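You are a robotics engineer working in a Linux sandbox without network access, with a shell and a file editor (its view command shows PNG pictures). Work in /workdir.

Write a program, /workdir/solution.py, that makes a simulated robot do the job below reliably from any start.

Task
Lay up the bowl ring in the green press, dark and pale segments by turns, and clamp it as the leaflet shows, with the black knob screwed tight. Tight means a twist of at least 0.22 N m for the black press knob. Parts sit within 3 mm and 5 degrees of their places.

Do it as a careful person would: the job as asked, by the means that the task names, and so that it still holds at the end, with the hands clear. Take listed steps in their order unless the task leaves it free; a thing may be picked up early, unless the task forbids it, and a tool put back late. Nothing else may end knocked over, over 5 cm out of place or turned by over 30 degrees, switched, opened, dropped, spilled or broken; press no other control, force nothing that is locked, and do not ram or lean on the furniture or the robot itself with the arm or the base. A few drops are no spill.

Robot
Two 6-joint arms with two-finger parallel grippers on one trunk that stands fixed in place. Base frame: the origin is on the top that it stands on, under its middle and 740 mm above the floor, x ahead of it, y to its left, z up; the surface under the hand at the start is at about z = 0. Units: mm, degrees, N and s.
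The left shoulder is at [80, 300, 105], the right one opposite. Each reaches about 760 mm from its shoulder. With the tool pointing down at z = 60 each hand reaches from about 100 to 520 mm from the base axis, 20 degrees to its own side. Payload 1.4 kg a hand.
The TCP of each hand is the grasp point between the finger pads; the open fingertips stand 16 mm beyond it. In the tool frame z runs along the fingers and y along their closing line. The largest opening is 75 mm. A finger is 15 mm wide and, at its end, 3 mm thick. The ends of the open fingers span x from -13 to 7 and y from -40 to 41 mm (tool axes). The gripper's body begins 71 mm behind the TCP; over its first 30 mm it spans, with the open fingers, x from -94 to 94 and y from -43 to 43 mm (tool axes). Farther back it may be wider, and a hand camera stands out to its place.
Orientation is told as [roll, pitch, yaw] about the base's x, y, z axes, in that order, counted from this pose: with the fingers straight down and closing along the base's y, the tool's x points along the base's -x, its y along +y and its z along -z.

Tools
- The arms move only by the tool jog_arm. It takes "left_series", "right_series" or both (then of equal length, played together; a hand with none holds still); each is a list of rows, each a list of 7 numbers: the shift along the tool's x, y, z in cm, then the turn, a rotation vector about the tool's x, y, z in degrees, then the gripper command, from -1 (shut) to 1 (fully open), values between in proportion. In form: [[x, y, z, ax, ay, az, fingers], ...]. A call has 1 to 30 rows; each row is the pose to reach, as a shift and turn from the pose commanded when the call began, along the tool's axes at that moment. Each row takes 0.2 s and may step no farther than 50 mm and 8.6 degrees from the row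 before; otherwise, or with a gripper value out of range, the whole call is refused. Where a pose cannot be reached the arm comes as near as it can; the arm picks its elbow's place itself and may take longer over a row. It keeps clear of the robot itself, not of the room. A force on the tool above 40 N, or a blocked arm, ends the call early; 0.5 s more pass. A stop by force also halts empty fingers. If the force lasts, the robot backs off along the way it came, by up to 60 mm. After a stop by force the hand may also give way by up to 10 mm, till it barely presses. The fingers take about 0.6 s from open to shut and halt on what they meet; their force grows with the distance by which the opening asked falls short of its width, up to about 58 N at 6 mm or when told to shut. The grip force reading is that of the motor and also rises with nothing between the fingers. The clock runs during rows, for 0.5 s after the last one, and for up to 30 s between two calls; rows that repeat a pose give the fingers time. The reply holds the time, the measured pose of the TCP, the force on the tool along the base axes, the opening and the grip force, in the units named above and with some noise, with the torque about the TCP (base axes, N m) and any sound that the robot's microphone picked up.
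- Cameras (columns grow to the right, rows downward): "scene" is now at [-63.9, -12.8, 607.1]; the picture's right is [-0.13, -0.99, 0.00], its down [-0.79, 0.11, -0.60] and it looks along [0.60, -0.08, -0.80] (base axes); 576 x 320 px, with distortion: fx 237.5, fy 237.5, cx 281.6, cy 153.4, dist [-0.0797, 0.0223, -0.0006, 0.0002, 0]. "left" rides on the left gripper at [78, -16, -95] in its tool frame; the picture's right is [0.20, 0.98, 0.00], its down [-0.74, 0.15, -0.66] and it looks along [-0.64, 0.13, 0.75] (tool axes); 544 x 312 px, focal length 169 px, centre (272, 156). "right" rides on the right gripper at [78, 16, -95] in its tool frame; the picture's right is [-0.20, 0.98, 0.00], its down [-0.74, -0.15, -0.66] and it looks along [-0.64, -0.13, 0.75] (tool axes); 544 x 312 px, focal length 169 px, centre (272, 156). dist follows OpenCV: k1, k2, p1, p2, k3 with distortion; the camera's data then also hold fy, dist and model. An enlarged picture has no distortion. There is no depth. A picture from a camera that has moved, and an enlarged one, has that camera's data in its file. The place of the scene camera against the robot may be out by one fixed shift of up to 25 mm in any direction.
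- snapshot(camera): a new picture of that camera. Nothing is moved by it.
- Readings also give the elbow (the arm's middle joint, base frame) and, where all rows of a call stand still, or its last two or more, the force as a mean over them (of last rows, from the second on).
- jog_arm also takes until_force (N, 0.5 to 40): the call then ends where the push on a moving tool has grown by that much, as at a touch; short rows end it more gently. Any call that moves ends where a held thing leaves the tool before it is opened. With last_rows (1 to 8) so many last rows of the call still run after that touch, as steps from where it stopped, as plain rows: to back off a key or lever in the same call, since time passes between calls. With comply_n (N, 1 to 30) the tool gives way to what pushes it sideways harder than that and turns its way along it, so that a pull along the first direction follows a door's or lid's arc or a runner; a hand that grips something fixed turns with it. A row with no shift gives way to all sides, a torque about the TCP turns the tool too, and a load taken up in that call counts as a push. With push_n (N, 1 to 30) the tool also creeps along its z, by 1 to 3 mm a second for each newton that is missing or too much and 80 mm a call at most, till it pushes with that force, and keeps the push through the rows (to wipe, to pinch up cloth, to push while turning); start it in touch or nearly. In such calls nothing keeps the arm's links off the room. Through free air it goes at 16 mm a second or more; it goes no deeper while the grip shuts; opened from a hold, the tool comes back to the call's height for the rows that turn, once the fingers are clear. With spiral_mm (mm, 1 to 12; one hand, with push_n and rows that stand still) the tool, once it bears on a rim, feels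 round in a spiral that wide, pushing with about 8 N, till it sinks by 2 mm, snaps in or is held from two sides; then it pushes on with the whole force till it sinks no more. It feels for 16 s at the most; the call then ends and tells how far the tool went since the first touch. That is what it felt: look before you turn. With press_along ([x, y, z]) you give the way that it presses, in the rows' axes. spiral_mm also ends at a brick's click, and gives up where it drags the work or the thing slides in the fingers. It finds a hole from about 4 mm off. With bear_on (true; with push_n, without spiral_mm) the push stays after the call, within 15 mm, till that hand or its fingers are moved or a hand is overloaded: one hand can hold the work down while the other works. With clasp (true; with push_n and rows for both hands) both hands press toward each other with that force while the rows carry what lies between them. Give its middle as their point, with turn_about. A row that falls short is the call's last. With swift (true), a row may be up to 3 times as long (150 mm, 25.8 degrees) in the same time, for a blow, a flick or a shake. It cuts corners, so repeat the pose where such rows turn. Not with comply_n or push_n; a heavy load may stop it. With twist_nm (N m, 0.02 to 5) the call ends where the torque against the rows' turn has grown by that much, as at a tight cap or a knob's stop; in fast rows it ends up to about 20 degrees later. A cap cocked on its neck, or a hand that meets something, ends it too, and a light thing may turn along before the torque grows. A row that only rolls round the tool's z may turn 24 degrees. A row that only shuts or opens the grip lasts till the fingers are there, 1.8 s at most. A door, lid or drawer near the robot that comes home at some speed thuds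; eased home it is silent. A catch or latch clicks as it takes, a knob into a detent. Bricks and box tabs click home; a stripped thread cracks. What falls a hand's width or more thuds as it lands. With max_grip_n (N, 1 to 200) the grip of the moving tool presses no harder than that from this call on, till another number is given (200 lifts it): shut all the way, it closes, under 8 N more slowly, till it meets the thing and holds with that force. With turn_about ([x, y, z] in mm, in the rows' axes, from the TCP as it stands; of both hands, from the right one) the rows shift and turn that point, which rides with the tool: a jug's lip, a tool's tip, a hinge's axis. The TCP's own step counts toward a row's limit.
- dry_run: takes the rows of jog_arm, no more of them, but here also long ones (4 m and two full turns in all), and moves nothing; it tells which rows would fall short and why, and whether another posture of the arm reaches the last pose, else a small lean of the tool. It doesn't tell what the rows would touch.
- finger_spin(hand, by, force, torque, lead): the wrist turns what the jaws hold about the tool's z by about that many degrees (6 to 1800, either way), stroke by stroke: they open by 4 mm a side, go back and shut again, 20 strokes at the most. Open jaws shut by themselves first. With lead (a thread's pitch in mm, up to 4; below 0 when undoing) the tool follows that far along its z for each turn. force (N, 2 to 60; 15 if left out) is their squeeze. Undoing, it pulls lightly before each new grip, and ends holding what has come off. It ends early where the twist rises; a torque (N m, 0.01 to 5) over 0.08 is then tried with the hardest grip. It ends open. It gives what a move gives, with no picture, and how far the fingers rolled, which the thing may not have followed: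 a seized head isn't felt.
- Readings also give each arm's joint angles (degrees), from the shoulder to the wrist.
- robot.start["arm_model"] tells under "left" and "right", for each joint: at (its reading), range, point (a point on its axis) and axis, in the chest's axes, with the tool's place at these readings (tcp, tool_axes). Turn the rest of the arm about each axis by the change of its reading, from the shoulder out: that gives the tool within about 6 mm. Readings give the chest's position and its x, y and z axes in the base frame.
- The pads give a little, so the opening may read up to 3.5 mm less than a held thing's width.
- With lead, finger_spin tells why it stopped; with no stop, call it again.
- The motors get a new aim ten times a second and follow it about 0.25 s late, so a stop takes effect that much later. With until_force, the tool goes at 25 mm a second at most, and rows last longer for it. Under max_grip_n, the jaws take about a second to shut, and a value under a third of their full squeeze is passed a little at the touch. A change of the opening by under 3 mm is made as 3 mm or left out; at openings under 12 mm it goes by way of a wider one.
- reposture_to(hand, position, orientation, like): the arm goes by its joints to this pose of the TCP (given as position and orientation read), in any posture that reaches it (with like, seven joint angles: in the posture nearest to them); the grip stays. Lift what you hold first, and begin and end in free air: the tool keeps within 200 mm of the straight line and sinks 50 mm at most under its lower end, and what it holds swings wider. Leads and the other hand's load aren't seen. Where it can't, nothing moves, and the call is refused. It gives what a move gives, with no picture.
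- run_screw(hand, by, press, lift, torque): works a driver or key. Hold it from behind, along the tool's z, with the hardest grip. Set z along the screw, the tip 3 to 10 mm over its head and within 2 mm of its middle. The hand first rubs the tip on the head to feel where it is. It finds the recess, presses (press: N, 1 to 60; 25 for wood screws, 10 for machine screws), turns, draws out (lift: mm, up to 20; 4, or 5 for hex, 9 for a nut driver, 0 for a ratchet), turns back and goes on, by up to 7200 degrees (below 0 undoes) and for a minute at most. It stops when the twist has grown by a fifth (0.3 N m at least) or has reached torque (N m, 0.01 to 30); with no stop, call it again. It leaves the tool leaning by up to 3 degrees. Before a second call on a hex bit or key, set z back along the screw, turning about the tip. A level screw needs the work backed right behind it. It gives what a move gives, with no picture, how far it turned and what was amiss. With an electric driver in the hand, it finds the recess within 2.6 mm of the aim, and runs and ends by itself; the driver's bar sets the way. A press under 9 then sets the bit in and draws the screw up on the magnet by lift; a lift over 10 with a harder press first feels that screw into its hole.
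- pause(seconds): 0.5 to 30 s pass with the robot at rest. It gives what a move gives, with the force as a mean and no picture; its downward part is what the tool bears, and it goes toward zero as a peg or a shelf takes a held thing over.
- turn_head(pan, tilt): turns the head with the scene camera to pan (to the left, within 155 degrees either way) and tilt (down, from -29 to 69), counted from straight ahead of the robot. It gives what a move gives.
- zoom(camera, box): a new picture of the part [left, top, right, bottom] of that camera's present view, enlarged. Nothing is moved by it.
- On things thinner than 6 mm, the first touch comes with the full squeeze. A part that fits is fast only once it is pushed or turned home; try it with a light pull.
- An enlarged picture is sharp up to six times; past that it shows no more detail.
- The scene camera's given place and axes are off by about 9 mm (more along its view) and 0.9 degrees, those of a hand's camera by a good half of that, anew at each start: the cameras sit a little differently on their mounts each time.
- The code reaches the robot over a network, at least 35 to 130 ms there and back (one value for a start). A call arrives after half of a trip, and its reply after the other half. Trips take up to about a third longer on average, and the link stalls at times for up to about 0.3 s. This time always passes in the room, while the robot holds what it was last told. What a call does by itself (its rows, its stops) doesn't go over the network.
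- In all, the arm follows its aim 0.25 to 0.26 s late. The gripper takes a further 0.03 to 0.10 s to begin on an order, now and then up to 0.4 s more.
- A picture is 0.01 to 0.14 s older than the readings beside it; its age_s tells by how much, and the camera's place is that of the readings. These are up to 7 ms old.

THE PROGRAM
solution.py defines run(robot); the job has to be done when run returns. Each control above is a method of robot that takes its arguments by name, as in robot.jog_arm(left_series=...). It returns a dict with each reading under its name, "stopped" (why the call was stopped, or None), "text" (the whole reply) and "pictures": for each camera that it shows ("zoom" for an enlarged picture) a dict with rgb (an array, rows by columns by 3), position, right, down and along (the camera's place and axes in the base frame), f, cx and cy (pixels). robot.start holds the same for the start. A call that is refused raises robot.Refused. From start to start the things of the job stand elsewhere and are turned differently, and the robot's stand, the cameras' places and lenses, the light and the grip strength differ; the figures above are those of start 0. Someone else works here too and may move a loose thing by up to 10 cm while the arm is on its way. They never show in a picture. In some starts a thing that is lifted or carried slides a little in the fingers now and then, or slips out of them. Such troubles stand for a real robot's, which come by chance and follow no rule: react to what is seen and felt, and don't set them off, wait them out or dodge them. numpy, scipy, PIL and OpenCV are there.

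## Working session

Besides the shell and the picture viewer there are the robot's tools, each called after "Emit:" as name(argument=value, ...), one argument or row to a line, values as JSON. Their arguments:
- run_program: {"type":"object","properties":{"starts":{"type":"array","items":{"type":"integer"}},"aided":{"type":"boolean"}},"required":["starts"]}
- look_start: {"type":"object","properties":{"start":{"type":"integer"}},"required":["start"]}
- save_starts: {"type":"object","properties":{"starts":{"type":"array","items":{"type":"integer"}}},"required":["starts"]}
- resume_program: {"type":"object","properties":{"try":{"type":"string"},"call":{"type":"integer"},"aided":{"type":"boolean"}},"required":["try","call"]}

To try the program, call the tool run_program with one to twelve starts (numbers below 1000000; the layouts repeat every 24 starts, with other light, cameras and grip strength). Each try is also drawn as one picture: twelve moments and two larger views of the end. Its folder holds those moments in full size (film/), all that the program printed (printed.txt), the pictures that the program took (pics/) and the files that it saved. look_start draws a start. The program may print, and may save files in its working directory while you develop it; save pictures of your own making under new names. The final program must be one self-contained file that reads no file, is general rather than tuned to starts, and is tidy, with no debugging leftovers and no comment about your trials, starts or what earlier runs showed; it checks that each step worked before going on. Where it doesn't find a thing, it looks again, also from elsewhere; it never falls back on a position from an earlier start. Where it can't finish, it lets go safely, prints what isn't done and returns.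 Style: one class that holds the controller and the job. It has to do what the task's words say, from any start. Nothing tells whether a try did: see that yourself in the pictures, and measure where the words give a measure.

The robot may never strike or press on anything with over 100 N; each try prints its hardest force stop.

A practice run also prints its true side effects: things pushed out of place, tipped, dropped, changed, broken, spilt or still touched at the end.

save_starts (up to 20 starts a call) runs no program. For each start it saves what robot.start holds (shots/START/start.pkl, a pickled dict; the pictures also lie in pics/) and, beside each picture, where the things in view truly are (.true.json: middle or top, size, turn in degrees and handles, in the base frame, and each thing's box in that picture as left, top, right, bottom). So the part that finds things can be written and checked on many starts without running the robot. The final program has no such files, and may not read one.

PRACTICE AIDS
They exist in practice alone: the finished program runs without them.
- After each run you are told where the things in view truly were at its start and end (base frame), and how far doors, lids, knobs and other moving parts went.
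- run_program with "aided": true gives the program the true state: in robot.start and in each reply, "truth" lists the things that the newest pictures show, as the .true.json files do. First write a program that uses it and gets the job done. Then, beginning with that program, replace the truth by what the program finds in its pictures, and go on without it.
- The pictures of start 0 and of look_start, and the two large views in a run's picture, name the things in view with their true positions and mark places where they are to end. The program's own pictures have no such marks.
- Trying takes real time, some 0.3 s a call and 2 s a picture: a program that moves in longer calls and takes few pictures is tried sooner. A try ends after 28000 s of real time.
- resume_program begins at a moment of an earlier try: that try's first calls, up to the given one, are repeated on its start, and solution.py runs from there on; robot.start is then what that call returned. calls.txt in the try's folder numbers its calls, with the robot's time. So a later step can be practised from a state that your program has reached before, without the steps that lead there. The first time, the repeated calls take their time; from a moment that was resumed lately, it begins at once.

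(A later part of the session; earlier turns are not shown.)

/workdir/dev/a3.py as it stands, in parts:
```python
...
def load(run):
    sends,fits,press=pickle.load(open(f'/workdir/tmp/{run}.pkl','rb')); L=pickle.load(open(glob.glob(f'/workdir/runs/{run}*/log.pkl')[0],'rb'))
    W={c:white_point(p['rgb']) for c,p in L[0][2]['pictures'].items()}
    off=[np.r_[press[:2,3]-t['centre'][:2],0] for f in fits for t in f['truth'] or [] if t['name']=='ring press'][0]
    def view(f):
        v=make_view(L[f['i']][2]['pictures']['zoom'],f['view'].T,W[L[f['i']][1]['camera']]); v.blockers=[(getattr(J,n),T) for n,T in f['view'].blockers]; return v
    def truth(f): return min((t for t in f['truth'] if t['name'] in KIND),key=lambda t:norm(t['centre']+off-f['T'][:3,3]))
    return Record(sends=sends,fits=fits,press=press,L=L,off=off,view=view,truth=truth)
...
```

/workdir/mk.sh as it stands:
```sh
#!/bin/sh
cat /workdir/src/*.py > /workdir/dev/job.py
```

```bash
cd /workdir && cat src/30_vision.py; cat dev/main_harness.py; ls runs
```

```text
# --------------------------------------------------------------------------------------- pictures

GAMMA = 2.2


def chroma(rgb):
    """Per pixel: the log ratios of red to green and of green to blue."""
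    level = np.log(cv2.GaussianBlur(rgb.astype(np.float32), (0, 0), 0.9) + 6)
    return level[..., :2] - level[..., 1:]


def white_point(rgb):
    """The chroma that bright grey surfaces have in this camera."""
    samples = chroma(rgb)[(rgb.mean(2) > 110) & (rgb.max(2) < 245)]
    white = np.zeros(2)
    for width in (0.15, 0.08, 0.05, 0.03, 0.03):
        near = samples[abs(samples - white).max(1) < width]
        white = np.median(near, 0) if len(near) else white
    return white


def camera_pose(picture):
    axes = np.c_[picture['right'], picture['down'], picture['along']]
    return pose(Rotation.from_matrix(axes).as_matrix(), picture['position'])


def make_view(picture, T, white):
    """A picture taken from pose T. `blockers` are the (solid, pose) known to stand in its way."""
    rgb = picture['rgb'].astype(np.float32)
    red, yellow = np.moveaxis(chroma(rgb) - white, -1, 0).astype(np.float32)
    tone = np.log(rgb + 15)
    return Record(T=T, f=picture['f'], centre=np.array([picture['cx'], picture['cy']]) - 0.5, rgb=rgb,
                  size=np.array(rgb.shape[1::-1]), red=red, yellow=yellow, blockers=[], colours={},
                  grey=cv2.GaussianBlur(rgb.mean(2), (0, 0), 0.9), free=np.ones(rgb.shape[:2], np.uint8),
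                  light=np.exp(GAMMA * tone), tone=tone - cv2.GaussianBlur(tone, (0, 0), 6))  # without soft shadows


def colour_map(view, kind):
    """How much each pixel has the colour of that kind of thing, from 0 to 1."""
    if kind not in view.colours:
        view.colours[kind] = colour_rule(view, kind)
    return view.colours[kind]


def colour_rule(view, kind):
    red, yellow = view.red, view.yellow
    warmth, gold = yellow + red, yellow - red
    if kind == 'dark':
        return ramp(warmth, 0.1, 0.25) * ramp(warmth, 1.1, 0.9) * ramp(gold, 0.01, -0.03)
    if kind == 'pale':
        return ramp(warmth, 0.05, 0.1) * ramp(gold, 0, 0.025) * ramp(gold, 0.17, 0.13) * ramp(yellow, 0.33, 0.27)
    if kind == 'collar':
        return ramp(gold, 0.13, 0.2) * ramp(yellow, 0.12, 0.22) * ramp(warmth, 0.05, 0.2)
    if kind == 'knob':
        return ramp(view.grey, 100, 55) * ramp(abs(warmth), 0.3, 0.18) * ramp(abs(gold), 0.2, 0.1)
    if kind == 'press':
        return ramp(gold, 0.15, 0.3) * ramp(red, -0.05, -0.15)
    if kind == 'board':
        return ramp(warmth, -0.08, -0.2) * ramp(gold, 0.2, 0.12)
    return ramp(warmth, -0.28, -0.16) * ramp(warmth, 0.08, 0.03) * ramp(gold, 0.15, 0.1)  # it greys the board's blue


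def project(view, points):
    seen = moved(inv(view.T), points)
    return seen[..., :2] / np.maximum(seen[..., 2:], 1) * view.f + view.centre


def point_at(view, pixels, height):
    """The points at a given height that show at the given pixels."""
    rays = (pixels - view.centre) / view.f @ view.T[:3, :2].T + view.T[:3, 2]
    return view.T[:3, 3] + rays * (height - view.T[2, 3]) / np.minimum(rays[..., 2:], -0.02)


def sample(image, pixels):
    pixels = pixels.astype(np.float32)
    return cv2.remap(image, pixels[..., 0], pixels[..., 1], cv2.INTER_LINEAR, borderMode=cv2.BORDER_REPLICATE)


def from_above(view, image, middle, size, cell, height):
    """An image as a map of the level plane at a given height, and the point that each cell shows."""
    x, y = (np.arange(-half, half + 1, cell) for half in np.broadcast_to(size, 2) / 2)
    points = np.stack(np.broadcast_arrays(middle[0] + x[:, None], middle[1] + y, height), -1)
    pixels = project(view, points)
    return sample(image.astype(np.float32), pixels) * ((pixels >= 0) & (pixels < view.size)).all(-1), points


def fill(image, outlines):
    for corners in outlines:
        cv2.fillConvexPoly(image, cv2.convexHull((corners * 8).astype(np.int32)), 1, shift=3)
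    return image


def silhouette(view, things):
    """The pixels that the (solid, pose) cover."""
    return fill(np.zeros(view.size[::-1], np.uint8),
                [project(view, moved(T, corners)) for solid, T in things for corners in solid.pieces])


def hidden(planes, eye, points, swell):
    """Whether a convex piece, grown by `swell`, lies between the eye and each point."""
    start = planes[:, :3] @ eye + planes[:, 3] - swell
    slope = (points - eye) @ planes[:, :3].T
    cross = -start / np.where(slope == 0, 1e-9, slope)
    return np.where(slope < 0, cross, 0).max(1) < np.where(slope < 0, 1, cross).min(1).clip(None, 1)


def visible_edges(view, solid, T):
    """The edge points of a solid that show: their indices, and which of them lie on its outline."""
    eye = moved(inv(T), view.T[None, :3, 3])[0]
    front_a = (solid.face_a * (eye - solid.points)).sum(1) > 0
    front_b = (solid.face_b * (eye - solid.points)).sum(1) > 0
    pixels = project(view, moved(T, solid.points))
    index = np.flatnonzero(((front_a ^ front_b) | front_a & front_b & solid.sharp)
                           & ((pixels > 3) & (pixels < view.size - 4)).all(1))
    for number, planes in enumerate(solid.hulls):
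        index = index[~hidden(planes, eye, solid.points[index], -0.2) | (solid.piece[index] == number)]
    for other, place in view.blockers:
        local = inv(place)
        for planes in other.hulls:
            points = moved(local @ T, solid.points[index])
            index = index[~hidden(planes, moved(local, view.T[None, :3, 3])[0], points, 1.0 if other is FINGER else -0.3)]
    return index, (front_a ^ front_b)[index]


def edge_evidence(view, solid, T, offsets, colour):
    """Look across each visible edge point, at the offsets in pixels, for a matching edge.

    With a colour map it is the outline of that colour that counts, else any sharp change of tone.
    Returns the strength at each offset and how each point moves with the pose.
    """
    index, outline = visible_edges(view, solid, T)
    if colour is not None:
        index = index[outline]
    if len(index) < 8:
        return None
    points = moved(T, solid.points[index])
    pixels = project(view, points)
    along = unit(project(view, points + 0.01 * solid.along[index] @ T[:3, :3].T) - pixels)
    across = along[:, ::-1] * [1, -1]
    seen = moved(inv(view.T), points)
    gain = (np.c_[across, -(across * seen[:, :2]).sum(1) / seen[:, 2]] * view.f / seen[:, 2:]) @ view.T[:3, :3].T
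    outward = np.sign((gain * ((solid.face_a + solid.face_b)[index] @ T[:3, :3].T)).sum(1, keepdims=True) + 1e-9)
    across, gain = across * outward, gain * outward
    line = pixels[:, None] + offsets[:, None] * across[:, None]
    image = colour if colour is not None else view.tone if offsets[-1] > 2.9 else view.light
    profile = sum(sample(image, line + s * along[:, None]) for s in (-1.2, 0, 1.2)) / 3
    if image is view.light:  # blur leaves an edge in its place only in linear light
        profile /= GAMMA * profile.mean(1, keepdims=True)
    slope = np.gradient(profile, offsets, axis=1)
    if colour is None:
        strength = np.clip(norm(slope, axis=2) - 0.015, 0, None) ** 2
        strength /= strength.max(1, keepdims=True) + 0.05 ** 2
    else:
        strength = np.clip(-slope * 3, 0, None)
    return strength, np.c_[gain, np.radians(np.cross(points - T[:3, 3], gain))]


def fit_pose(views, solid, guess, spread, searches, colour=None, axes=np.eye(3), start=None):
    """Move a solid from a guessed pose till its edges lie on those in one picture or several.

    `spread` is the uncertainty of the guess (shift and turn along `axes`), `searches` how many
    pixels each round looks to either side. The result has the pose, its information matrix, the
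    count of visible edge points and the share of them that was found.
    """
    frame = np.kron(np.eye(2), axes)
    prior = frame @ np.diag(1.0 / np.square(spread)) @ frame.T
    fit = Record(T=guess if start is None else start, information=prior, support=0.0, count=0)
    for search in searches:
        step = max(0.5, search / 16)
        offsets = np.arange(-search, search + 0.1, step)
        evidence = list(filter(None, (edge_evidence(view, solid, fit.T, offsets, colour) for view in np.atleast_1d(views))))
        if not evidence:
            return Record(T=fit.T, information=prior, support=0.0, count=0)
        strength, J = map(np.vstack, zip(*evidence))
        pull, change = prior @ difference(guess, fit.T), np.zeros(6)
        for width in np.geomspace(search / 2, max(0.8, step * 1.2), 7):
            vote = strength * np.exp(-0.5 * ((offsets - (J @ change)[:, None]) / width) ** 2) * step
            total = vote.sum(1)
            weighted = J.T * total / (total + 0.35) / max(width, 1) ** 2
            fit.information = weighted @ J + prior
            change = solve(fit.information, weighted @ (vote @ offsets / (total + 1e-9)) + pull)
        fit.T, fit.count, fit.support = nudged(fit.T, change), len(total), np.minimum(total / 0.9, 1).mean()
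    return fit


def fit_held(view, kind, tool, held):
    """Fit a part in the fingers. The pads hold it square and centred, but it may have slid or swung between them."""
    solid, guess, axes = SOLIDS[kind], tool @ held, tool[:3, :3]
    mm, spread, fits = view.f / norm(guess[:3, 3] - view.T[:3, 3]), [5, 1.2, 5, 0.8, 10, 0.8], []
    for x, z, pitch in [(0, 0, 0), (5, 0, 0), (-5, 0, 0), (0, 5, 0), (0, -4, 0), (0, 0, 14), (0, 0, -14)]:
        start = nudged(guess, np.r_[axes @ [x, 0, z], pitch * axes[:, 1]])
        if solid is SEGMENT and not x:
            start = fit_pose(view, solid, guess, spread, [6 * mm, 2 * mm], colour_map(view, kind), axes, start).T
        searches = [search * mm for search in ((1, 0.7) if solid is SEGMENT and not x else (4, 2, 0.8))]
        fits.append(fit_pose(view, solid, guess, spread, searches + [2.5, 2.5], None, axes, start))
        if fits[-1].support > 0.85:
            break
    return max(fits, key=lambda fit: fit.support)


def overlap(view, solid, T, colour):
    """How well a solid covers a patch of its colour: 1 at best, less for gaps in it or spill round it."""
    inside = silhouette(view, [(solid, T)])
    width = int(3 * view.f / norm(T[:3, 3] - view.T[:3, 3])) + 1
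    halo = (cv2.dilate(inside, np.ones((2 * width + 1,) * 2, np.uint8)) - inside) * view.free
    inside = inside * view.free
    return (colour * inside).sum() / (inside.sum() + 2 * (colour * halo).sum() + 1)


def match_guesses(view, solid, near, colour):
    """A solid's guessed attitudes, each at its best place near a point, in order of how well they match.

    The picture is turned into a 64-cell window that faces the point. Each attitude is drawn in 40
    cells, as its area and as its edges in four directions, and slid over that window.
    """
    eye, cell = view.T[:3, 3], solid.radius / 17
    along = unit(near - eye)
    right = unit(np.cross(view.T[:3, 1], along))
    window = Record(T=pose(np.c_[right, np.cross(along, right), along], eye), f=norm(near - eye) / cell,
                    centre=np.array([19.5, 19.5]), size=np.array([99, 99]), blockers=[])
    grid = (np.stack(np.meshgrid(np.arange(192), np.arange(192)), -1) - 95.5) * cell / 3
    pixels = project(view, near + grid @ window.T[:3, :2].T)
    known = sample(view.free, pixels) * ((pixels >= 0) & (pixels < view.size)).all(-1)
    down, across = np.gradient(cv2.GaussianBlur(sample(view.tone, pixels), (0, 0), 0.8), axis=(0, 1))
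    slopes = np.stack([norm(x * down - y * across, axis=2) for x, y in polygon(1, 8)[:4]], -1)
    edges = ramp(slopes.max(2), 0.025, 0.07)[..., None] * (slopes / (slopes.max(2, keepdims=True) + 1e-6)) ** 8
    edges = np.minimum(2.2 * cv2.GaussianBlur(edges * known[..., None], (0, 0), 2.5), 1)
    patch = np.dstack([edges, (2 * sample(colour, pixels) - 1) * known]).reshape(64, 3, 64, 3, 5).mean((1, 3))
    shifts = np.lib.stride_tricks.sliding_window_view(patch.astype(np.float32), (40, 40, 5)).reshape(625, -1)
    poses = shift(near) @ solid.guesses
    drawn = np.zeros((len(poses), 40, 40, 5), np.float32)
    for T, drawing in zip(poses, drawn):
        index = visible_edges(window, solid, T)[0]
        column, row = np.round(project(window, moved(T, solid.points[index]))).astype(int).clip(0, 39).T
        x, y = (solid.along[index] @ T[:3, :3].T @ window.T[:3, :2]).T
        drawing[row, column, np.round(np.arctan2(y, x) * 4 / np.pi).astype(int) % 4] = 1
        drawing /= drawing.sum()
        drawing[..., 4] = fill(np.zeros((40, 40), np.uint8), [project(window, moved(T, piece)) for piece in solid.pieces])
    drawn[..., 4] *= 0.6 / drawn[..., 4].sum((1, 2)).mean()
    scores = drawn.reshape(len(poses), -1) @ shifts.T
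    rows, columns = np.divmod(scores.argmax(1), 25)
    poses[:, :3, 3] += (np.c_[columns, rows] - 12) * cell @ window.T[:3, :2].T
    return poses[np.argsort(-scores.max(1))]


GOOD_MERIT = {'dark': 1.7, 'pale': 1.65, 'plate': 1.45, 'collar': 1.55, 'knob': 1.45}


def is_level(T):
    return abs(T[..., 2, :3]).max(-1) > 0.999


def refit(view, kind, guess, lean=None):
    """Fit a part that lies within a few mm of a guess; its `merit` is about 2 at best."""
    solid, colour = SOLIDS[kind], colour_map(view, kind)
    mm = view.f / norm(guess[:3, 3] - view.T[:3, 3])
    lean = lean or (0.7 if is_level(guess) else 12)
    spread = [8, 8, 5, lean, lean, 12]
    start = fit_pose(view, solid, guess, spread, [max(3, 4 * mm)], colour if solid is SEGMENT else None).T
    fit = fit_pose(view, solid, guess, spread, [max(3, 2.5 * mm), max(2.5, 1.2 * mm), 2.5], start=start)
    fit.overlap = overlap(view, solid, fit.T, colour)
    fit.merit = 0.7 * fit.overlap + 1.3 * fit.support + 0.06 * is_level(fit.T)
    return fit


def best_pose(view, kind, near):
    """The pose that best explains a part seen near a point."""
    poses = match_guesses(view, SOLIDS[kind], near, colour_map(view, kind))
    level = dict.fromkeys([np.flatnonzero(poses[:, 2, 2] > 0.999)[0], *np.flatnonzero(is_level(poses))[:3]])
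    fits = [refit(view, kind, poses[i]) for i in level] + [refit(view, kind, T, 12) for T in poses[:7]]
    return max(fits, key=lambda fit: fit.merit)


import sys; sys.path.insert(0,'/workdir/dev')
from harness import *
import job,os,json
def run(robot):
    R=Rec(robot); keep_code(); cfg=json.load(open('/workdir/dev/cfg.json')); sys.stdout=open('out.txt','w',buffering=1)
    try:
        if cfg.get('state'):
            j=job.BowlRingJob.__new__(job.BowlRingJob); j.__dict__.update(pickle.load(open(cfg['state'],'rb'))); j.robot=R
            base=int(cfg['state'].split('_')[-1][:-4]); json.dump(cfg,open('cfg.json','w'))
        else: j=job.BowlRingJob(R); base=0
        def mark(label):
            d={k:v for k,v in vars(j).items() if k not in('robot','mark')}; pickle.dump(d,open(f'state_{label}_{base+len(R.log)-1}.pkl','wb'))
        j.mark=mark
        try:
            if cfg.get('code'): exec(open(cfg['code']).read(),dict(vars(job),j=j,R=R))
            elif cfg.get('state'): j._assemble()
            else: j.do()
        except RuntimeError as e: print('END',e)
        except BaseException: print(traceback.format_exc()); raise
    finally: R.save(); sys.stdout=sys.__stdout__
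003_start2
004_start0
005_start0
005_start8
006_start0
006_start8
007_start10
007_start12
007_start13
007_start16
007_start2
007_start22
007_start8
007_start9
008_start4
009_start0
009_start10
009_start2
009_start8
010_start0
011_start0
012_start4
012_start9
013_start12
013_start4
```

```bash
cd /workdir && ./mk.sh && cat dev/cfg.json && cat dev/harness.py && python3 -c "
import json,glob
for s in range(24):
    f=glob.glob(f'shots/{s}/pics/*scene*.true.json')[0]
    d=json.load(open(f))
    th=d if isinstance(d,list) else d.get('things',d)
    print(s,[ (t['name'][:10],[round(x) for x in (t.get('middle') or t.get('top'))]) for t in th if any(k in t['name'] for k in ('press','knob','collar'))])
"
```

```text
{}
"""dev harness: records every call, so that a run can be replayed offline"""
import sys,pickle,time,traceback; sys.path.insert(0,'/workdir/dev')
import numpy as np
np.set_printoptions(precision=1,suppress=True,linewidth=200)
class Rec:
    def __init__(s,robot): s._r=robot; s.start=robot.start; s.Refused=robot.Refused; s.log=[('start',{},robot.start)]; s.t=0; s.truth=robot.start.get('truth')
    def __getattr__(s,name):
        def f(**k):
            r=getattr(s._r,name)(**k); s.log.append((name,k,r)); s.t=r.get('t',s.t); s.truth=r.get('truth',s.truth); return r
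        return f
    def save(s): pickle.dump(s.log,open('log.pkl','wb'))
class Done(BaseException): pass
class Replay:
    class Refused(Exception): pass
    def __init__(s,run):
        import glob; s.log=pickle.load(open(glob.glob(f'/workdir/runs/{run}*/log.pkl')[0],'rb')); s.start=s.log[0][2]; s.i=0; s.t=0; s.truth=s.start.get('truth')
    def __getattr__(s,name):
        def f(**k):
            s.i+=1
            if s.i>=len(s.log) or s.log[s.i][0]!=name: raise Done(f'{s.i} {name}')
            r=s.log[s.i][2]; s.t=r.get('t',s.t); s.truth=r.get('truth',s.truth); return r
        return f
def keep_code():
    import shutil; shutil.copy('/workdir/dev/job.py','job_used.py')
def load_code(run):
    import glob,importlib.util
    sp=importlib.util.spec_from_file_location('job',glob.glob(f'/workdir/runs/{run}*/job_used.py')[0]); m=importlib.util.module_from_spec(sp); sys.modules['job']=m; sp.loader.exec_module(m); return mTraceback (most recent call last):
  File "<string>", line 7, in <module>
    print(s,[ (t['name'][:10],[round(x) for x in (t.get('middle') or t.get('top'))]) for t in th if any(k in t['name'] for k in ('press','knob','collar'))])
                                                  ^^^^^^^^^^^^^^^^^^^^^^^^^^^^^^^
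TypeError: 'NoneType' object is not iterable
```

Emit:
run_program(
  starts=[0,4,12],
  aided=true,
)

```text
start 0: the program ran to its end; ended at 596 s after 427 calls; force stops 0; side effects: ring knob is still touched; picture: runs/014_start0/film.png
truly, at the start (base frame, mm): walnut segment middle [280.0, 80.0, 25.0], turned -90.0 degrees; maple segment middle [280.0, 5.0, 25.0], turned 90.0 degrees; walnut segment middle [257.0, -66.0, 25.0], turned 91.0 degrees; maple segment middle [346.0, 123.0, 25.0], turned -38.0 degrees; walnut segment middle [372.0, 26.0, 25.0], turned -4.0 degrees; maple segment middle [346.0, -70.0, 25.0], turned -90.0 degrees; walnut segment middle [520.0, 87.0, 25.0], turned -1.0 degrees; maple segment middle [275.0, -370.0, 25.0], turned -82.0 degrees; maple segment middle [247.0, -512.0, 25.0], turned -140.0 degrees; clear press plate middle [460.0, -420.0, 33.0], turned -90.0 degrees; brass collar middle [515.0, -111.0, 19.0], turned 126.0 degrees; black press knob middle [400.0, -565.0, 25.0], turned -176.0 degrees; ring press middle [370.0, -220.0, 57.0], turned -90.0 degrees; bowl ring board middle [400.0, -220.0, 11.0], turned -90.0 degrees; truck chassis middle [410.0, 550.0, 149.0], turned 92.0 degrees; truck chassis middle [410.0, 550.0, 167.0], turned 91.0 degrees
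truly, at the end (base frame, mm): walnut segment middle [391.0, -281.0, 39.0], turned -161.0 degrees; maple segment middle [306.0, -221.0, 39.0], turned 91.0 degrees; walnut segment middle [318.0, -183.0, 39.0], turned 55.0 degrees; maple segment middle [350.0, -281.0, 39.0], turned 162.0 degrees; walnut segment middle [390.0, -159.0, 39.0], turned -18.0 degrees; maple segment middle [422.0, -257.0, 39.0], turned -125.0 degrees; walnut segment middle [318.0, -258.0, 39.0], turned 126.0 degrees; maple segment middle [422.0, -182.0, 39.0], turned -54.0 degrees; walnut segment middle [434.0, -220.0, 39.0], turned -90.0 degrees; maple segment middle [349.0, -160.0, 39.0], turned 19.0 degrees; clear press plate middle [370.0, -220.0, 62.0], turned -60.0 degrees; brass collar middle [370.0, -220.0, 79.0], turned 124.0 degrees; black press knob middle [368.0, -219.0, 111.0], turned -120.0 degrees; ring press middle [370.0, -220.0, 57.0], turned -90.0 degrees; bowl ring board middle [400.0, -220.0, 11.0], turned -90.0 degrees; truck chassis middle [410.0, 550.0, 185.0], turned 92.0 degrees

start 4: the program ran to its end; ended at 705 s after 488 calls; force stops 0; side effects: ring knob is still touched; picture: runs/014_start4/film.png
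truly, at the start (base frame, mm): walnut segment middle [280.0, 80.0, 25.0], turned -90.0 degrees; maple segment middle [251.0, 18.0, 25.0], turned -2.0 degrees; walnut segment middle [280.0, -70.0, 25.0], turned -82.0 degrees; maple segment middle [395.0, 103.0, 25.0], turned -14.0 degrees; walnut segment middle [392.0, 5.0, 25.0], turned -149.0 degrees; maple segment middle [328.0, -46.0, 25.0], turned -104.0 degrees; walnut segment middle [509.0, 95.0, 25.0], turned 129.0 degrees; maple segment middle [275.0, -370.0, 25.0], turned -82.0 degrees; walnut segment middle [272.0, -471.0, 25.0], turned -63.0 degrees; maple segment middle [282.0, -542.0, 25.0], turned -129.0 degrees; clear press plate middle [460.0, -420.0, 33.0], turned -90.0 degrees; brass collar middle [551.0, -74.0, 19.0], turned -38.0 degrees; black press knob middle [392.0, -549.0, 25.0], turned -92.0 degrees; ring press middle [370.0, -220.0, 57.0], turned -90.0 degrees; bowl ring board middle [400.0, -220.0, 11.0], turned -90.0 degrees; truck chassis middle [410.0, 550.0, 149.0], turned 92.0 degrees
truly, at the end (base frame, mm): walnut segment middle [391.0, -281.0, 39.0], turned -162.0 degrees; maple segment middle [421.0, -182.0, 39.0], turned -54.0 degrees; walnut segment middle [434.0, -220.0, 39.0], turned -90.0 degrees; maple segment middle [306.0, -220.0, 39.0], turned 90.0 degrees; walnut segment middle [319.0, -259.0, 39.0], turned 127.0 degrees; maple segment middle [422.0, -258.0, 39.0], turned -126.0 degrees; walnut segment middle [318.0, -182.0, 39.0], turned 54.0 degrees; maple segment middle [350.0, -159.0, 39.0], turned 18.0 degrees; walnut segment middle [389.0, -159.0, 39.0], turned -17.0 degrees; maple segment middle [351.0, -281.0, 39.0], turned 163.0 degrees; clear press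 plate middle [370.0, -220.0, 62.0], turned -60.0 degrees; brass collar middle [370.0, -220.0, 79.0], turned -28.0 degrees; black press knob middle [370.0, -220.0, 102.0], turned -45.0 degrees; ring press middle [370.0, -220.0, 57.0], turned -90.0 degrees; bowl ring board middle [400.0, -220.0, 11.0], turned -90.0 degrees; wheel tray middle [180.0, 570.0, 163.0], turned 89.0 degrees

start 12: the program crashed; ended at 590 s after 405 calls; force stops 0; side effects: none; picture: runs/014_start12/film.png
truly, at the start (base frame, mm): walnut segment middle [151.0, 49.0, 11.0], turned -21.0 degrees; maple segment middle [162.0, -16.0, 11.0], turned 119.0 degrees; walnut segment middle [164.0, -108.0, 19.0], turned -151.0 degrees; maple segment middle [286.0, 105.0, 25.0], turned -138.0 degrees; walnut segment middle [296.0, 5.0, 25.0], turned -96.0 degrees; maple segment middle [296.0, -70.0, 25.0], turned -90.0 degrees; walnut segment middle [361.0, 113.0, 25.0], turned -77.0 degrees; maple segment middle [243.0, -354.0, 25.0], turned 7.0 degrees; maple segment middle [155.0, -484.0, 11.0], turned 14.0 degrees; clear press plate middle [410.0, -420.0, 33.0], turned -90.0 degrees; brass collar middle [471.0, -245.0, 19.0], turned 72.0 degrees; black press knob middle [276.0, -561.0, 25.0], turned 103.0 degrees; bowl ring board middle [350.0, -220.0, 11.0], turned -90.0 degrees; ring press middle [320.0, -220.0, 57.0], turned -90.0 degrees; truck chassis middle [360.0, 550.0, 149.0], turned 92.0 degrees; truck chassis middle [445.0, 550.0, 149.0], turned 90.0 degrees
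truly, at the end (base frame, mm): walnut segment middle [339.0, -159.0, 39.0], turned -18.0 degrees; maple segment middle [256.0, -220.0, 39.0], turned 90.0 degrees; walnut segment middle [268.0, -182.0, 39.0], turned 54.0 degrees; maple segment middle [300.0, -281.0, 39.0], turned 162.0 degrees; walnut segment middle [340.0, -281.0, 39.0], turned -162.0 degrees; maple segment middle [372.0, -258.0, 39.0], turned -126.0 degrees; walnut segment middle [384.0, -221.0, 39.0], turned -90.0 degrees; maple segment middle [300.0, -159.0, 39.0], turned 18.0 degrees; walnut segment middle [268.0, -258.0, 39.0], turned 126.0 degrees; maple segment middle [372.0, -183.0, 39.0], turned -53.0 degrees; clear press plate middle [320.0, -220.0, 62.0], turned -44.0 degrees; brass collar middle [320.0, -220.0, 79.0], turned 88.0 degrees; black press knob middle [276.0, -561.0, 25.0], turned 103.0 degrees; folded orange t-shirt middle [652.0, 230.0, 31.0], turned 91.0 degrees; folded orange t-shirt middle [643.0, 237.0, 10.0], turned 89.0 degrees; bowl ring board middle [350.0, -220.0, 11.0], turned -90.0 degrees
Traceback (most recent call last):
  File "solution.py", line 17, in run
    else: j.do()
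          ~~~~^^
  File "/workdir/dev/job.py", line 1555, in do
    self._assemble()
    ~~~~~~~~~~~~~~^^
  File "/workdir/dev/job.py", line 1535, in _assemble
    plan = self._approach(kind)
  File "/workdir/dev/job.py", line 1265, in _approach
    parts, watcher = self._find(kind), None
                     ~~~~~~~~~~^^^^^^
  File "/workdir/dev/job.py", line 1258, in _find
    self._look_at(arm, patch, 130, kind)
    ~~~~~~~~~~~~~^^^^^^^^^^^^^^^^^^^^^^^
  File "/workdir/dev/job.py", line 1245, in _look_at
    self._travel(arm, choices[np.argmin(slant + 0.3 * abs(choices - arm.joints).max(1))], hold=4)
    ~~~~~~~~~~~~^^^^^^^^^^^^^^^^^^^^^^^^^^^^^^^^^^^^^^^^^^^^^^^^^^^^^^^^^^^^^^^^^^^^^^^^^^^^^^^^^
  File "/workdir/dev/job.py", line 802, in _travel
    self._park(other)
    ~~~~~~~~~~^^^^^^^
  File "/workdir/dev/job.py", line 834, in _park
    self._steer(arm, [up, np.r_[(2 * up[0] + rest[0]) / 3, (up[1:] + 3 * rest[1:]) / 4], rest])
    ~~~~~~~~~~~^^^^^^^^^^^^^^^^^^^^^^^^^^^^^^^^^^^^^^^^^^^^^^^^^^^^^^^^^^^^^^^^^^^^^^^^^^^^^^^^
  File "/workdir/dev/job.py", line 701, in _steer
    return self._send(arm, rows[1:] + rows[-1:] * hold)
           ~~~~~~~~~~^^^^^^^^^^^^^^^^^^^^^^^^^^^^^^^^^^
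  File "/workdir/dev/job.py", line 686, in _send
    reply = self.robot.jog_arm(**{arm.side + '_series': rows.tolist()}, **options)
  File "/workdir/dev/harness.py", line 9, in f
    r=getattr(s._r,name)(**k); s.log.append((name,k,r)); s.t=r.get('t',s.t); s.truth=r.get('truth',s.truth); return r
Refused: row 3 steps farther than a row can; nothing moved
```

```bash
cd /workdir; for s in 0 4 12; do echo == $s; grep -E "review|views|afresh|END" runs/014_start$s/out.txt | cut -c1-150; grep -A100 "^plate" runs/014_start$s/out.txt | grep -v "^  File\|^    [a-z~^]" | cut -c1-400; ls runs/014_start$s/state_*{plate,collar,knob}*; done
```

```text
== 0
  views 3 [-0.5  0.5  0.7 -0.7 -0.4  0.5 -0.1 -0.9  0.5]
  review dark 0.77 286 [ 0.3 -0.5  0.3] [ 0.2 -1.5  0.8] True
  review dark 0.87 304 [ 0.4 -0.3  0.2] [-0.2 -0.1 -0.2] True
  review dark 0.91 296 [-0.2 -1.2 -0. ] [-0.3  0.1 -0.3] True
  review dark 0.89 275 [-0.2 -0.7  0. ] [-0.1  0.1  0. ] True
  review dark 0.89 306 [0.2 0.4 0.4] [-0.2  0.6 -0. ] True
  views 3 [-0.7  0.1  0.7 -0.2  0.7  0.7 -0.6 -0.6  0.5]
  review dark 0.78 241 [0.1 1.1 0.4] [-0.2  0.4  0.6] True
  review dark 0.73 241 [0.  0.8 0.1] [ 1.3 -0.3  0.2] True
  review dark 0.87 211 [0.2 0.6 0. ] [-0.1  0.   0.4] True
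  review dark 0.86 221 [ 0.1 -0.3 -0. ] [-1.   0.3  0.2] True
  review dark 0.82 239 [0.5 0.4 0.3] [ 0.1 -0.4  0.1] True
  review pale 0.94 226 [0.4 0.3 0. ] [ 0.2 -0.2  0.2] True
  review pale 0.95 248 [0.3 0.8 0.1] [ 0.1 -0.6  0.9] True
  review pale 0.89 254 [0.3 0.8 0.2] [ 0.4 -0.2  0.5] True
  review pale 0.94 239 [ 0.5 -0.1  0.2] [0.1 0.3 0.1] True
  review pale 0.93 217 [ 0.1  1.1 -0. ] [0.2 0.2 0.8] True
Starting this step afresh: the hole did not find the stud.
END knob
plate right [ 458. -414.   33.] direct 0.1 0 440.8
  take plate 34.0 [-1.   0.7 -0.2  0.4  0.3  0.1]
  load plate 0.68 262 [-1.4 -0.  -0.4 -0.  -0.1 -0.1]
  press True [-1.3  0.7  0.6 -0.2 -0.2 -0.4]
t: 480.7
left_position: [198.1, 539.7, 255.8]
left_orientation: [0.1, -30.3, 60.3]
left_ft_force: [0.5, 0.5, 0.3]
left_mean force: [0.12, 0.07, -0.03]
left_wrist_torque: [0.02, 0.06, 0.02]
left_opening: 75.0
left_finger_force: 0.0
left_joint angles: [-60.0, -10.4, 0.0, 85.6, 74.6, 90.3, 0.3]
left_elbow: [45.9, 275.8, 364.9]
right_position: [369.7, -223.4, 123.5]
right_orientation: [0.3, -2.4, 122.6]
right_ft_force: [-6.1, 0.7, 9.6]
right_mean force: [-1.87, 0.53, 8.26]
right_wrist_torque: [0.04, -0.07, -0.05]
right_opening: 33.5
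right_finger_force: 57.8
right_joint angles: [20.4, 8.4, 0.0, 95.5, 76.9, 87.7, -102.2]
right_elbow: [115.0, -279.1, 366.1]
right joints allow a turn about the tool's z of: [230.0, -10.0]
the right tool went since the first touch: [-0.2, 0.6, 0.0]
chest position: [-0.0, 0.1, 105.1]
chest axes: [[1.0, 0.0, 0.0002], [0.0, 1.0, -0.0001], [-0.0002, 0.0001, 1.0]]
head pan, tilt: [-26.6, 52.0]
Starting this step afresh: the hole did not find the stud.
  load plate 0.77 267 [ 0.1  0.1 -0.1  0.1 -0.  -0. ]
  down [ 0.8  3.  -7.9  0.3  0.1  0.1] 0
plate right [ 455. -410.   33.] direct 0.1 0 494.5
  take plate 34.0 [ 0.3  0.   0.1 -0.1  0.2  0. ]
  load plate 0.69 254 [ 1.1  0.1 -0.9 -0.3 -0.   0.2]
  press True [-0.3  2.   0.7 -0.2 -0.3  0.3]
collar right [ 515. -101.   19.] direct 0.3 0 524.8
  take collar 26 [ 0.6  0.8  1.5 -0.1 -0.2  0.1]
  load collar 0.84 119 [ 1.1  0.2 -1.   0.1  0.6 -0.1]
  press True [-1.2  2.3  0.2 -0.1  0.1  0.1]
knob right [ 398. -557.   28.] direct 0.0 1 561.0
  take knob 39.9 [ 0.4 -0.5  0.7 -0.9  0.1  0.4]
  load knob 0.78 184 [0.7 0.  0.5 0.4 0.1 0.1]
  press True [ 3.2 -0.5  1.2  0.3  0.7 -0.1]
t: 595.8
left_position: [197.8, 539.4, 255.7]
left_orientation: [0.1, -30.2, 60.2]
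left_ft_force: [0.4, 0.7, 0.2]
left_mean force: [0.02, 0.05, -0.06]
left_wrist_torque: [0.0, -0.01, 0.01]
left_opening: 75.0
left_finger_force: 0.0
left_joint angles: [-60.0, -10.5, 0.0, 85.6, 74.7, 90.2, 0.2]
left_elbow: [45.9, 275.8, 364.9]
right_position: [365.4, -221.5, 116.5]
right_orientation: [0.8, -0.3, 59.5]
right_ft_force: [0.9, 1.7, 10.4]
right_mean force: [-0.68, 0.23, 9.72]
right_wrist_torque: [0.02, -0.08, -0.03]
right_opening: 38.5
right_finger_force: 58.4
right_joint angles: [19.2, 16.9, 0.0, 87.1, 76.3, 89.2, -40.4]
right_elbow: [150.9, -268.0, 358.0]
right joints allow a turn about the tool's z of: [170.0, -70.0]
the right tool went since the first touch: [-0.1, 0.4, -0.1]
chest position: [-0.0, 0.1, 105.1]
chest axes: [[1.0, 0.0, 0.0001], [0.0, 1.0, -0.0001], [-0.0001, 0.0001, 1.0]]
head pan, tilt: [-26.6, 52.0]
END knob
runs/014_start0/state_collar_383.pkl
runs/014_start0/state_knob_408.pkl
runs/014_start0/state_oncollar_402.pkl
runs/014_start0/state_onknob_426.pkl
runs/014_start0/state_onplate_346.pkl
runs/014_start0/state_onplate_377.pkl
runs/014_start0/state_plate_319.pkl
runs/014_start0/state_plate_325.pkl
runs/014_start0/state_plate_347.pkl
== 4
  views 3 [-0.7 -0.2  0.7 -0.1 -0.7  0.7 -0.6  0.6  0.5]
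  review dark 0.95 274 [-0.1 -1.4  0. ] [-0.2 -0.1 -0.6] True
  review dark 0.92 323 [ 0.1 -0.8  0.2] [ 0.  -0.9 -0.9] True
  review dark 0.88 314 [-0.   1.2  0.2] [-0.2 -0.   0.4] True
  review dark 0.93 355 [0.1 0.3 0.3] [0.  1.  0.1] True
  review dark 0.95 267 [0.4 0.3 0.2] [ 0.1 -0.1  0.4] True
Starting this step afresh: the fingers missed the pale segment.
  views 3 [-0.6  0.5  0.7 -0.7 -0.4  0.5 -0.1 -0.9  0.5]
  review dark 0.81 222 [ 0.3  0.3 -0.1] [0.1 0.2 1.2] True
  review dark 0.92 219 [0.4 0.5 0.4] [ 0.2 -1.   0.1] True
  review dark 0.91 220 [-0.1  0.3 -0.2] [-0.1 -0.3  0.1] True
  review dark 0.89 218 [0.1 1.  0.5] [-0.8  0.5  1.1] True
  review dark 0.73 249 [ 0.6 -0.1  0.2] [-0.4 -0.8  0.7] True
  review pale 0.97 225 [ 0.1  0.4 -0.2] [-0.3 -0.3  0.2] True
  review pale 0.95 229 [0.4 0.3 0.1] [-0.1 -0.4  0.1] True
  review pale 0.96 224 [0.7 0.2 0. ] [-0.   0.1 -0.1] True
  review pale 0.96 212 [0.2 0.9 0.3] [-0.   0.4  0.4] True
  review pale 0.95 231 [ 0.1 -0.1  0.3] [-0.2 -0.1  0.1] True
Starting this step afresh: the right arm stopped: stopped in row 2 (right hand): it sank and bears again, or is held from two sides; the commanded pos
Starting this step afresh: the hole did not find the stud.
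Starting this step afresh: the hole did not find the stud.
Starting this step afresh: the hole did not find the stud.
END knob
plate right [ 472. -428.   33.] direct 0.1 0 435.4
  take plate 34.0 [ 0.7  0.7  0.9 -0.2 -0.4 -0.2]
  load plate 0.73 270 [-1.5 -0.3 -0.8  0.3  0.1 -0.2]
  press True [-0.7  1.1  1.2 -0.4 -0.3 -0.2]
collar right [564. -78.  21.] direct 1.4 18 465.8
  take collar 26 [ 0.7  0.  -1.   0.   0.5  0. ]
  load collar 0.82 125 [ 2.  -0.2  0.2  0.7 -0.9  0.2]
  press True [-5.3 10.4  1.9 -2.3 -1.   0.1]
Starting this step afresh: the right arm stopped: stopped in row 2 (right hand): it sank and bears again, or is held from two sides; the commanded pose is now the measured one.
  load collar 0.96 103 [ -0.8  -0.   -0.6  -0.  -19.2  -0. ]
  down [ 0.6  0.1  2.4  0.3 -0.8 -0.1] 25
collar right [419. -87.  21.] direct 0.4 0 512.7
  take collar 26 [-0.8  0.7 -0.2 -0.1 -0.   0.2]
  load collar 0.92 115 [-1.5 -0.2  0.5  0.3  0.9 -0. ]
  press True [-0.4  1.6  0.2  0.1 -0.1  0.2]
t: 546.6
left_position: [199.5, 539.9, 254.5]
left_orientation: [0.0, -29.7, 59.6]
left_ft_force: [-0.9, 0.3, -1.0]
left_mean force: [-0.02, 0.06, -0.02]
left_wrist_torque: [0.02, 0.03, -0.01]
left_opening: 75.0
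left_finger_force: 0.0
left_joint angles: [-59.9, -9.8, 0.0, 85.1, 75.0, 89.9, -0.2]
left_elbow: [48.0, 278.0, 365.0]
right_position: [371.2, -227.2, 119.8]
right_orientation: [1.2, 2.2, 118.4]
right_ft_force: [-3.7, -0.5, 9.0]
right_mean force: [-1.31, 0.36, 9.41]
right_wrist_torque: [0.07, 0.0, 0.06]
right_opening: 24.5
right_finger_force: 51.7
right_joint angles: [22.2, 9.3, 0.0, 96.2, 75.4, 92.3, -96.2]
right_elbow: [118.1, -275.8, 366.0]
right joints allow a turn about the tool's z of: [220.0, -20.0]
the right tool went since the first touch: [-0.1, 0.4, 0.2]
chest position: [0.0, -0.0, 104.8]
chest axes: [[1.0, 0.0, 0.0001], [0.0, 1.0, -0.0001], [-0.0001, 0.0001, 1.0]]
head pan, tilt: [-26.4, 51.9]
Starting this step afresh: the hole did not find the stud.
  load collar 0.93 116 [-0.1  0.  -0.   0.1 -1.3 -0. ]
  down [-1.3  1.1 -1.7 -0.1 -0.3  0.1] 1
collar right [403. -85.  22.] direct 0.4 0 559.5
  take collar 26 [-0.2  0.2  1.  -0.  -0.2  0.4]
  load collar 0.9 116 [ 0.2 -0.3  1.3  0.6  0.9 -0. ]
  press True [-0.5  0.4  0.1  0.3  0.  -0.1]
t: 596.9
left_position: [199.6, 539.9, 254.5]
left_orientation: [0.0, -29.7, 59.7]
left_ft_force: [0.5, 0.7, -0.3]
left_mean force: [-0.04, -0.01, -0.02]
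left_wrist_torque: [0.0, 0.0, 0.02]
left_opening: 75.0
left_finger_force: 0.1
left_joint angles: [-59.9, -9.8, 0.0, 85.1, 75.0, 89.9, -0.2]
left_elbow: [48.0, 278.0, 365.0]
right_position: [370.5, -223.9, 118.9]
right_orientation: [1.3, 2.3, 118.5]
right_ft_force: [-0.5, 0.5, 10.7]
right_mean force: [-0.98, 0.37, 9.36]
right_wrist_torque: [0.01, 0.07, 0.01]
right_opening: 24.5
right_finger_force: 50.6
right_joint angles: [22.9, 9.5, 0.0, 96.1, 75.5, 92.4, -95.5]
right_elbow: [119.1, -275.0, 365.0]
right joints allow a turn about the tool's z of: [220.0, -20.0]
the right tool went since the first touch: [0.0, 0.2, 0.0]
chest position: [0.0, -0.0, 104.8]
chest axes: [[1.0, 0.0, 0.0001], [0.0, 1.0, -0.0001], [-0.0001, 0.0001, 1.0]]
head pan, tilt: [-26.4, 51.9]
Starting this step afresh: the hole did not find the stud.
  load collar 0.91 116 [-0.1  0.  -0.2 -0.  -3.6 -0. ]
  down [ 1.8  3.1 -2.6  0.5 -0.7  0. ] 4
collar right [401. -89.  22.] direct 0.4 0 610.1
  take collar 26 [ 0.9 -1.   0.4  0.1  0.1 -0. ]
  load collar 0.9 117 [-1.8 -0.3  1.6  0.4  1.   0. ]
  press True [-0.6  0.9  0.2  0.2 -0.1  0.1]
t: 647.7
left_position: [199.6, 539.9, 254.5]
left_orientation: [0.0, -29.7, 59.7]
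left_ft_force: [-0.4, 0.0, -0.5]
left_mean force: [-0.01, 0.04, -0.03]
runs/014_start4/state_collar_332.pkl
runs/014_start4/state_collar_350.pkl
runs/014_start4/state_collar_378.pkl
runs/014_start4/state_collar_409.pkl
runs/014_start4/state_collar_440.pkl
runs/014_start4/state_knob_469.pkl
runs/014_start4/state_oncollar_349.pkl
runs/014_start4/state_oncollar_377.pkl
runs/014_start4/state_oncollar_408.pkl
runs/014_start4/state_oncollar_439.pkl
runs/014_start4/state_oncollar_463.pkl
runs/014_start4/state_onknob_488.pkl
runs/014_start4/state_onplate_326.pkl
runs/014_start4/state_plate_301.pkl
runs/014_start4/state_plate_307.pkl
== 12
  views 3 [-0.5  0.5  0.7 -0.6 -0.3  0.7 -0.1 -0.9  0.5]
  review dark 0.96 312 [-0.5 -1.3  0.4] [-0.1 -0.3  0.1] True
  review dark 0.94 324 [ 0.1 -0.1  0.3] [-0.3 -0.3 -0.2] True
  review dark 0.95 286 [0.1 0.5 0.1] [-0.2  0.1  0.1] True
  review dark 0.9 260 [ 0.3 -1.1  0.4] [ 0.4 -0.4 -0.4] True
  review dark 0.91 273 [-0.1 -0.8  0.1] [-0.1 -0.   0.6] True
  views 3 [-0.5  0.5  0.7 -0.6 -0.3  0.7 -0.1 -0.9  0.5]
  review dark 0.87 262 [-0.  -0.   0.6] [ 0.1 -0.5 -0.3] True
  review dark 0.91 255 [ 0.4 -0.5  0.4] [ 0.8 -0.4 -0.5] True
  review dark 0.91 236 [ 0.1 -0.8  0. ] [-0.3  0.3 -0.5] True
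  review dark 0.86 222 [ 0.4 -0.2  0.4] [-0.3 -0.7 -0. ] True
  review dark 0.88 208 [-0.1 -0.1 -0. ] [-1.1  0.5 -0.5] True
  review pale 0.96 234 [ 0.5 -0.8  0.2] [-0.2  0.4 -0. ] True
  review pale 0.96 258 [ 0.3 -0.2  0.4] [-0.1  1.  -0.2] True
  review pale 0.96 253 [0.6 0.2 0.3] [ 0.2 -0.6 -0.1] True
  review pale 0.94 262 [ 0.2 -0.3  0.3] [-0.4  0.3  0.3] True
  review pale 0.99 197 [-0.2 -0.6 -0. ] [-0.4 -0.6  0.4] True
Starting this step afresh: the right arm stopped: stopped in row 2 (right hand): it sank and bears again, or is held from two sides; the commanded pos
Starting this step afresh: something lies in the way.
plate right [ 415. -407.   33.] direct 0.1 0 413.7
  take plate 34.0 [-0.4 -1.1 -0.9  0.1  0.1 -0.2]
  load plate 0.78 259 [-1.3  0.2 -1.6 -0.2  0.3  0.6]
  press True [-1.3 -0.5  1.1 -0.  -0.4 -0.2]
Starting this step afresh: the right arm stopped: stopped in row 2 (right hand): it sank and bears again, or is held from two sides; the commanded pose is now the measured one.
  load plate 0.8 266 [-0.1 -0.   0.2  0.1 -0.2  0. ]
  down [-0.5  3.5 -8.2  0.4  0.1  0. ] 1
Starting this step afresh: something lies in the way.
  load plate 0.81 261 [ 0.  -0.1 -0.1  0.3  0.5  0. ]
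  down [-0.7  2.9 -8.   0.8  0.1  0.4] 1
plate right [ 412. -404.   34.] direct 0.1 0 468.5
  take plate 34.0 [-0.3 -1.2 -0.1 -0.   0.2 -0.1]
  load plate 0.76 259 [-0.   0.1 -1.2 -0.3  0.3 -0.7]
  press True [-0.4 -0.1  0.9 -0.1 -0.2 -0.1]
collar right [ 478. -231.   20.] direct 0.3 1 497.9
  take collar 26 [-0.7 -1.4 -0.1 -0.2  0.1 -0.1]
  load collar 0.92 116 [-0.8  0.2 -1.3 -0.4  0.8  0. ]
  press True [-0.6  0.5  0.3 -0.4  0.1 -0.4]
Traceback (most recent call last):
Refused: row 3 steps farther than a row can; nothing moved

runs/014_start12/state_collar_356.pkl
runs/014_start12/state_knob_375.pkl
runs/014_start12/state_oncollar_369.pkl
runs/014_start12/state_onplate_315.pkl
runs/014_start12/state_onplate_350.pkl
runs/014_start12/state_plate_290.pkl
runs/014_start12/state_plate_296.pkl
runs/014_start12/state_plate_316.pkl
runs/014_start12/state_plate_324.pkl
```

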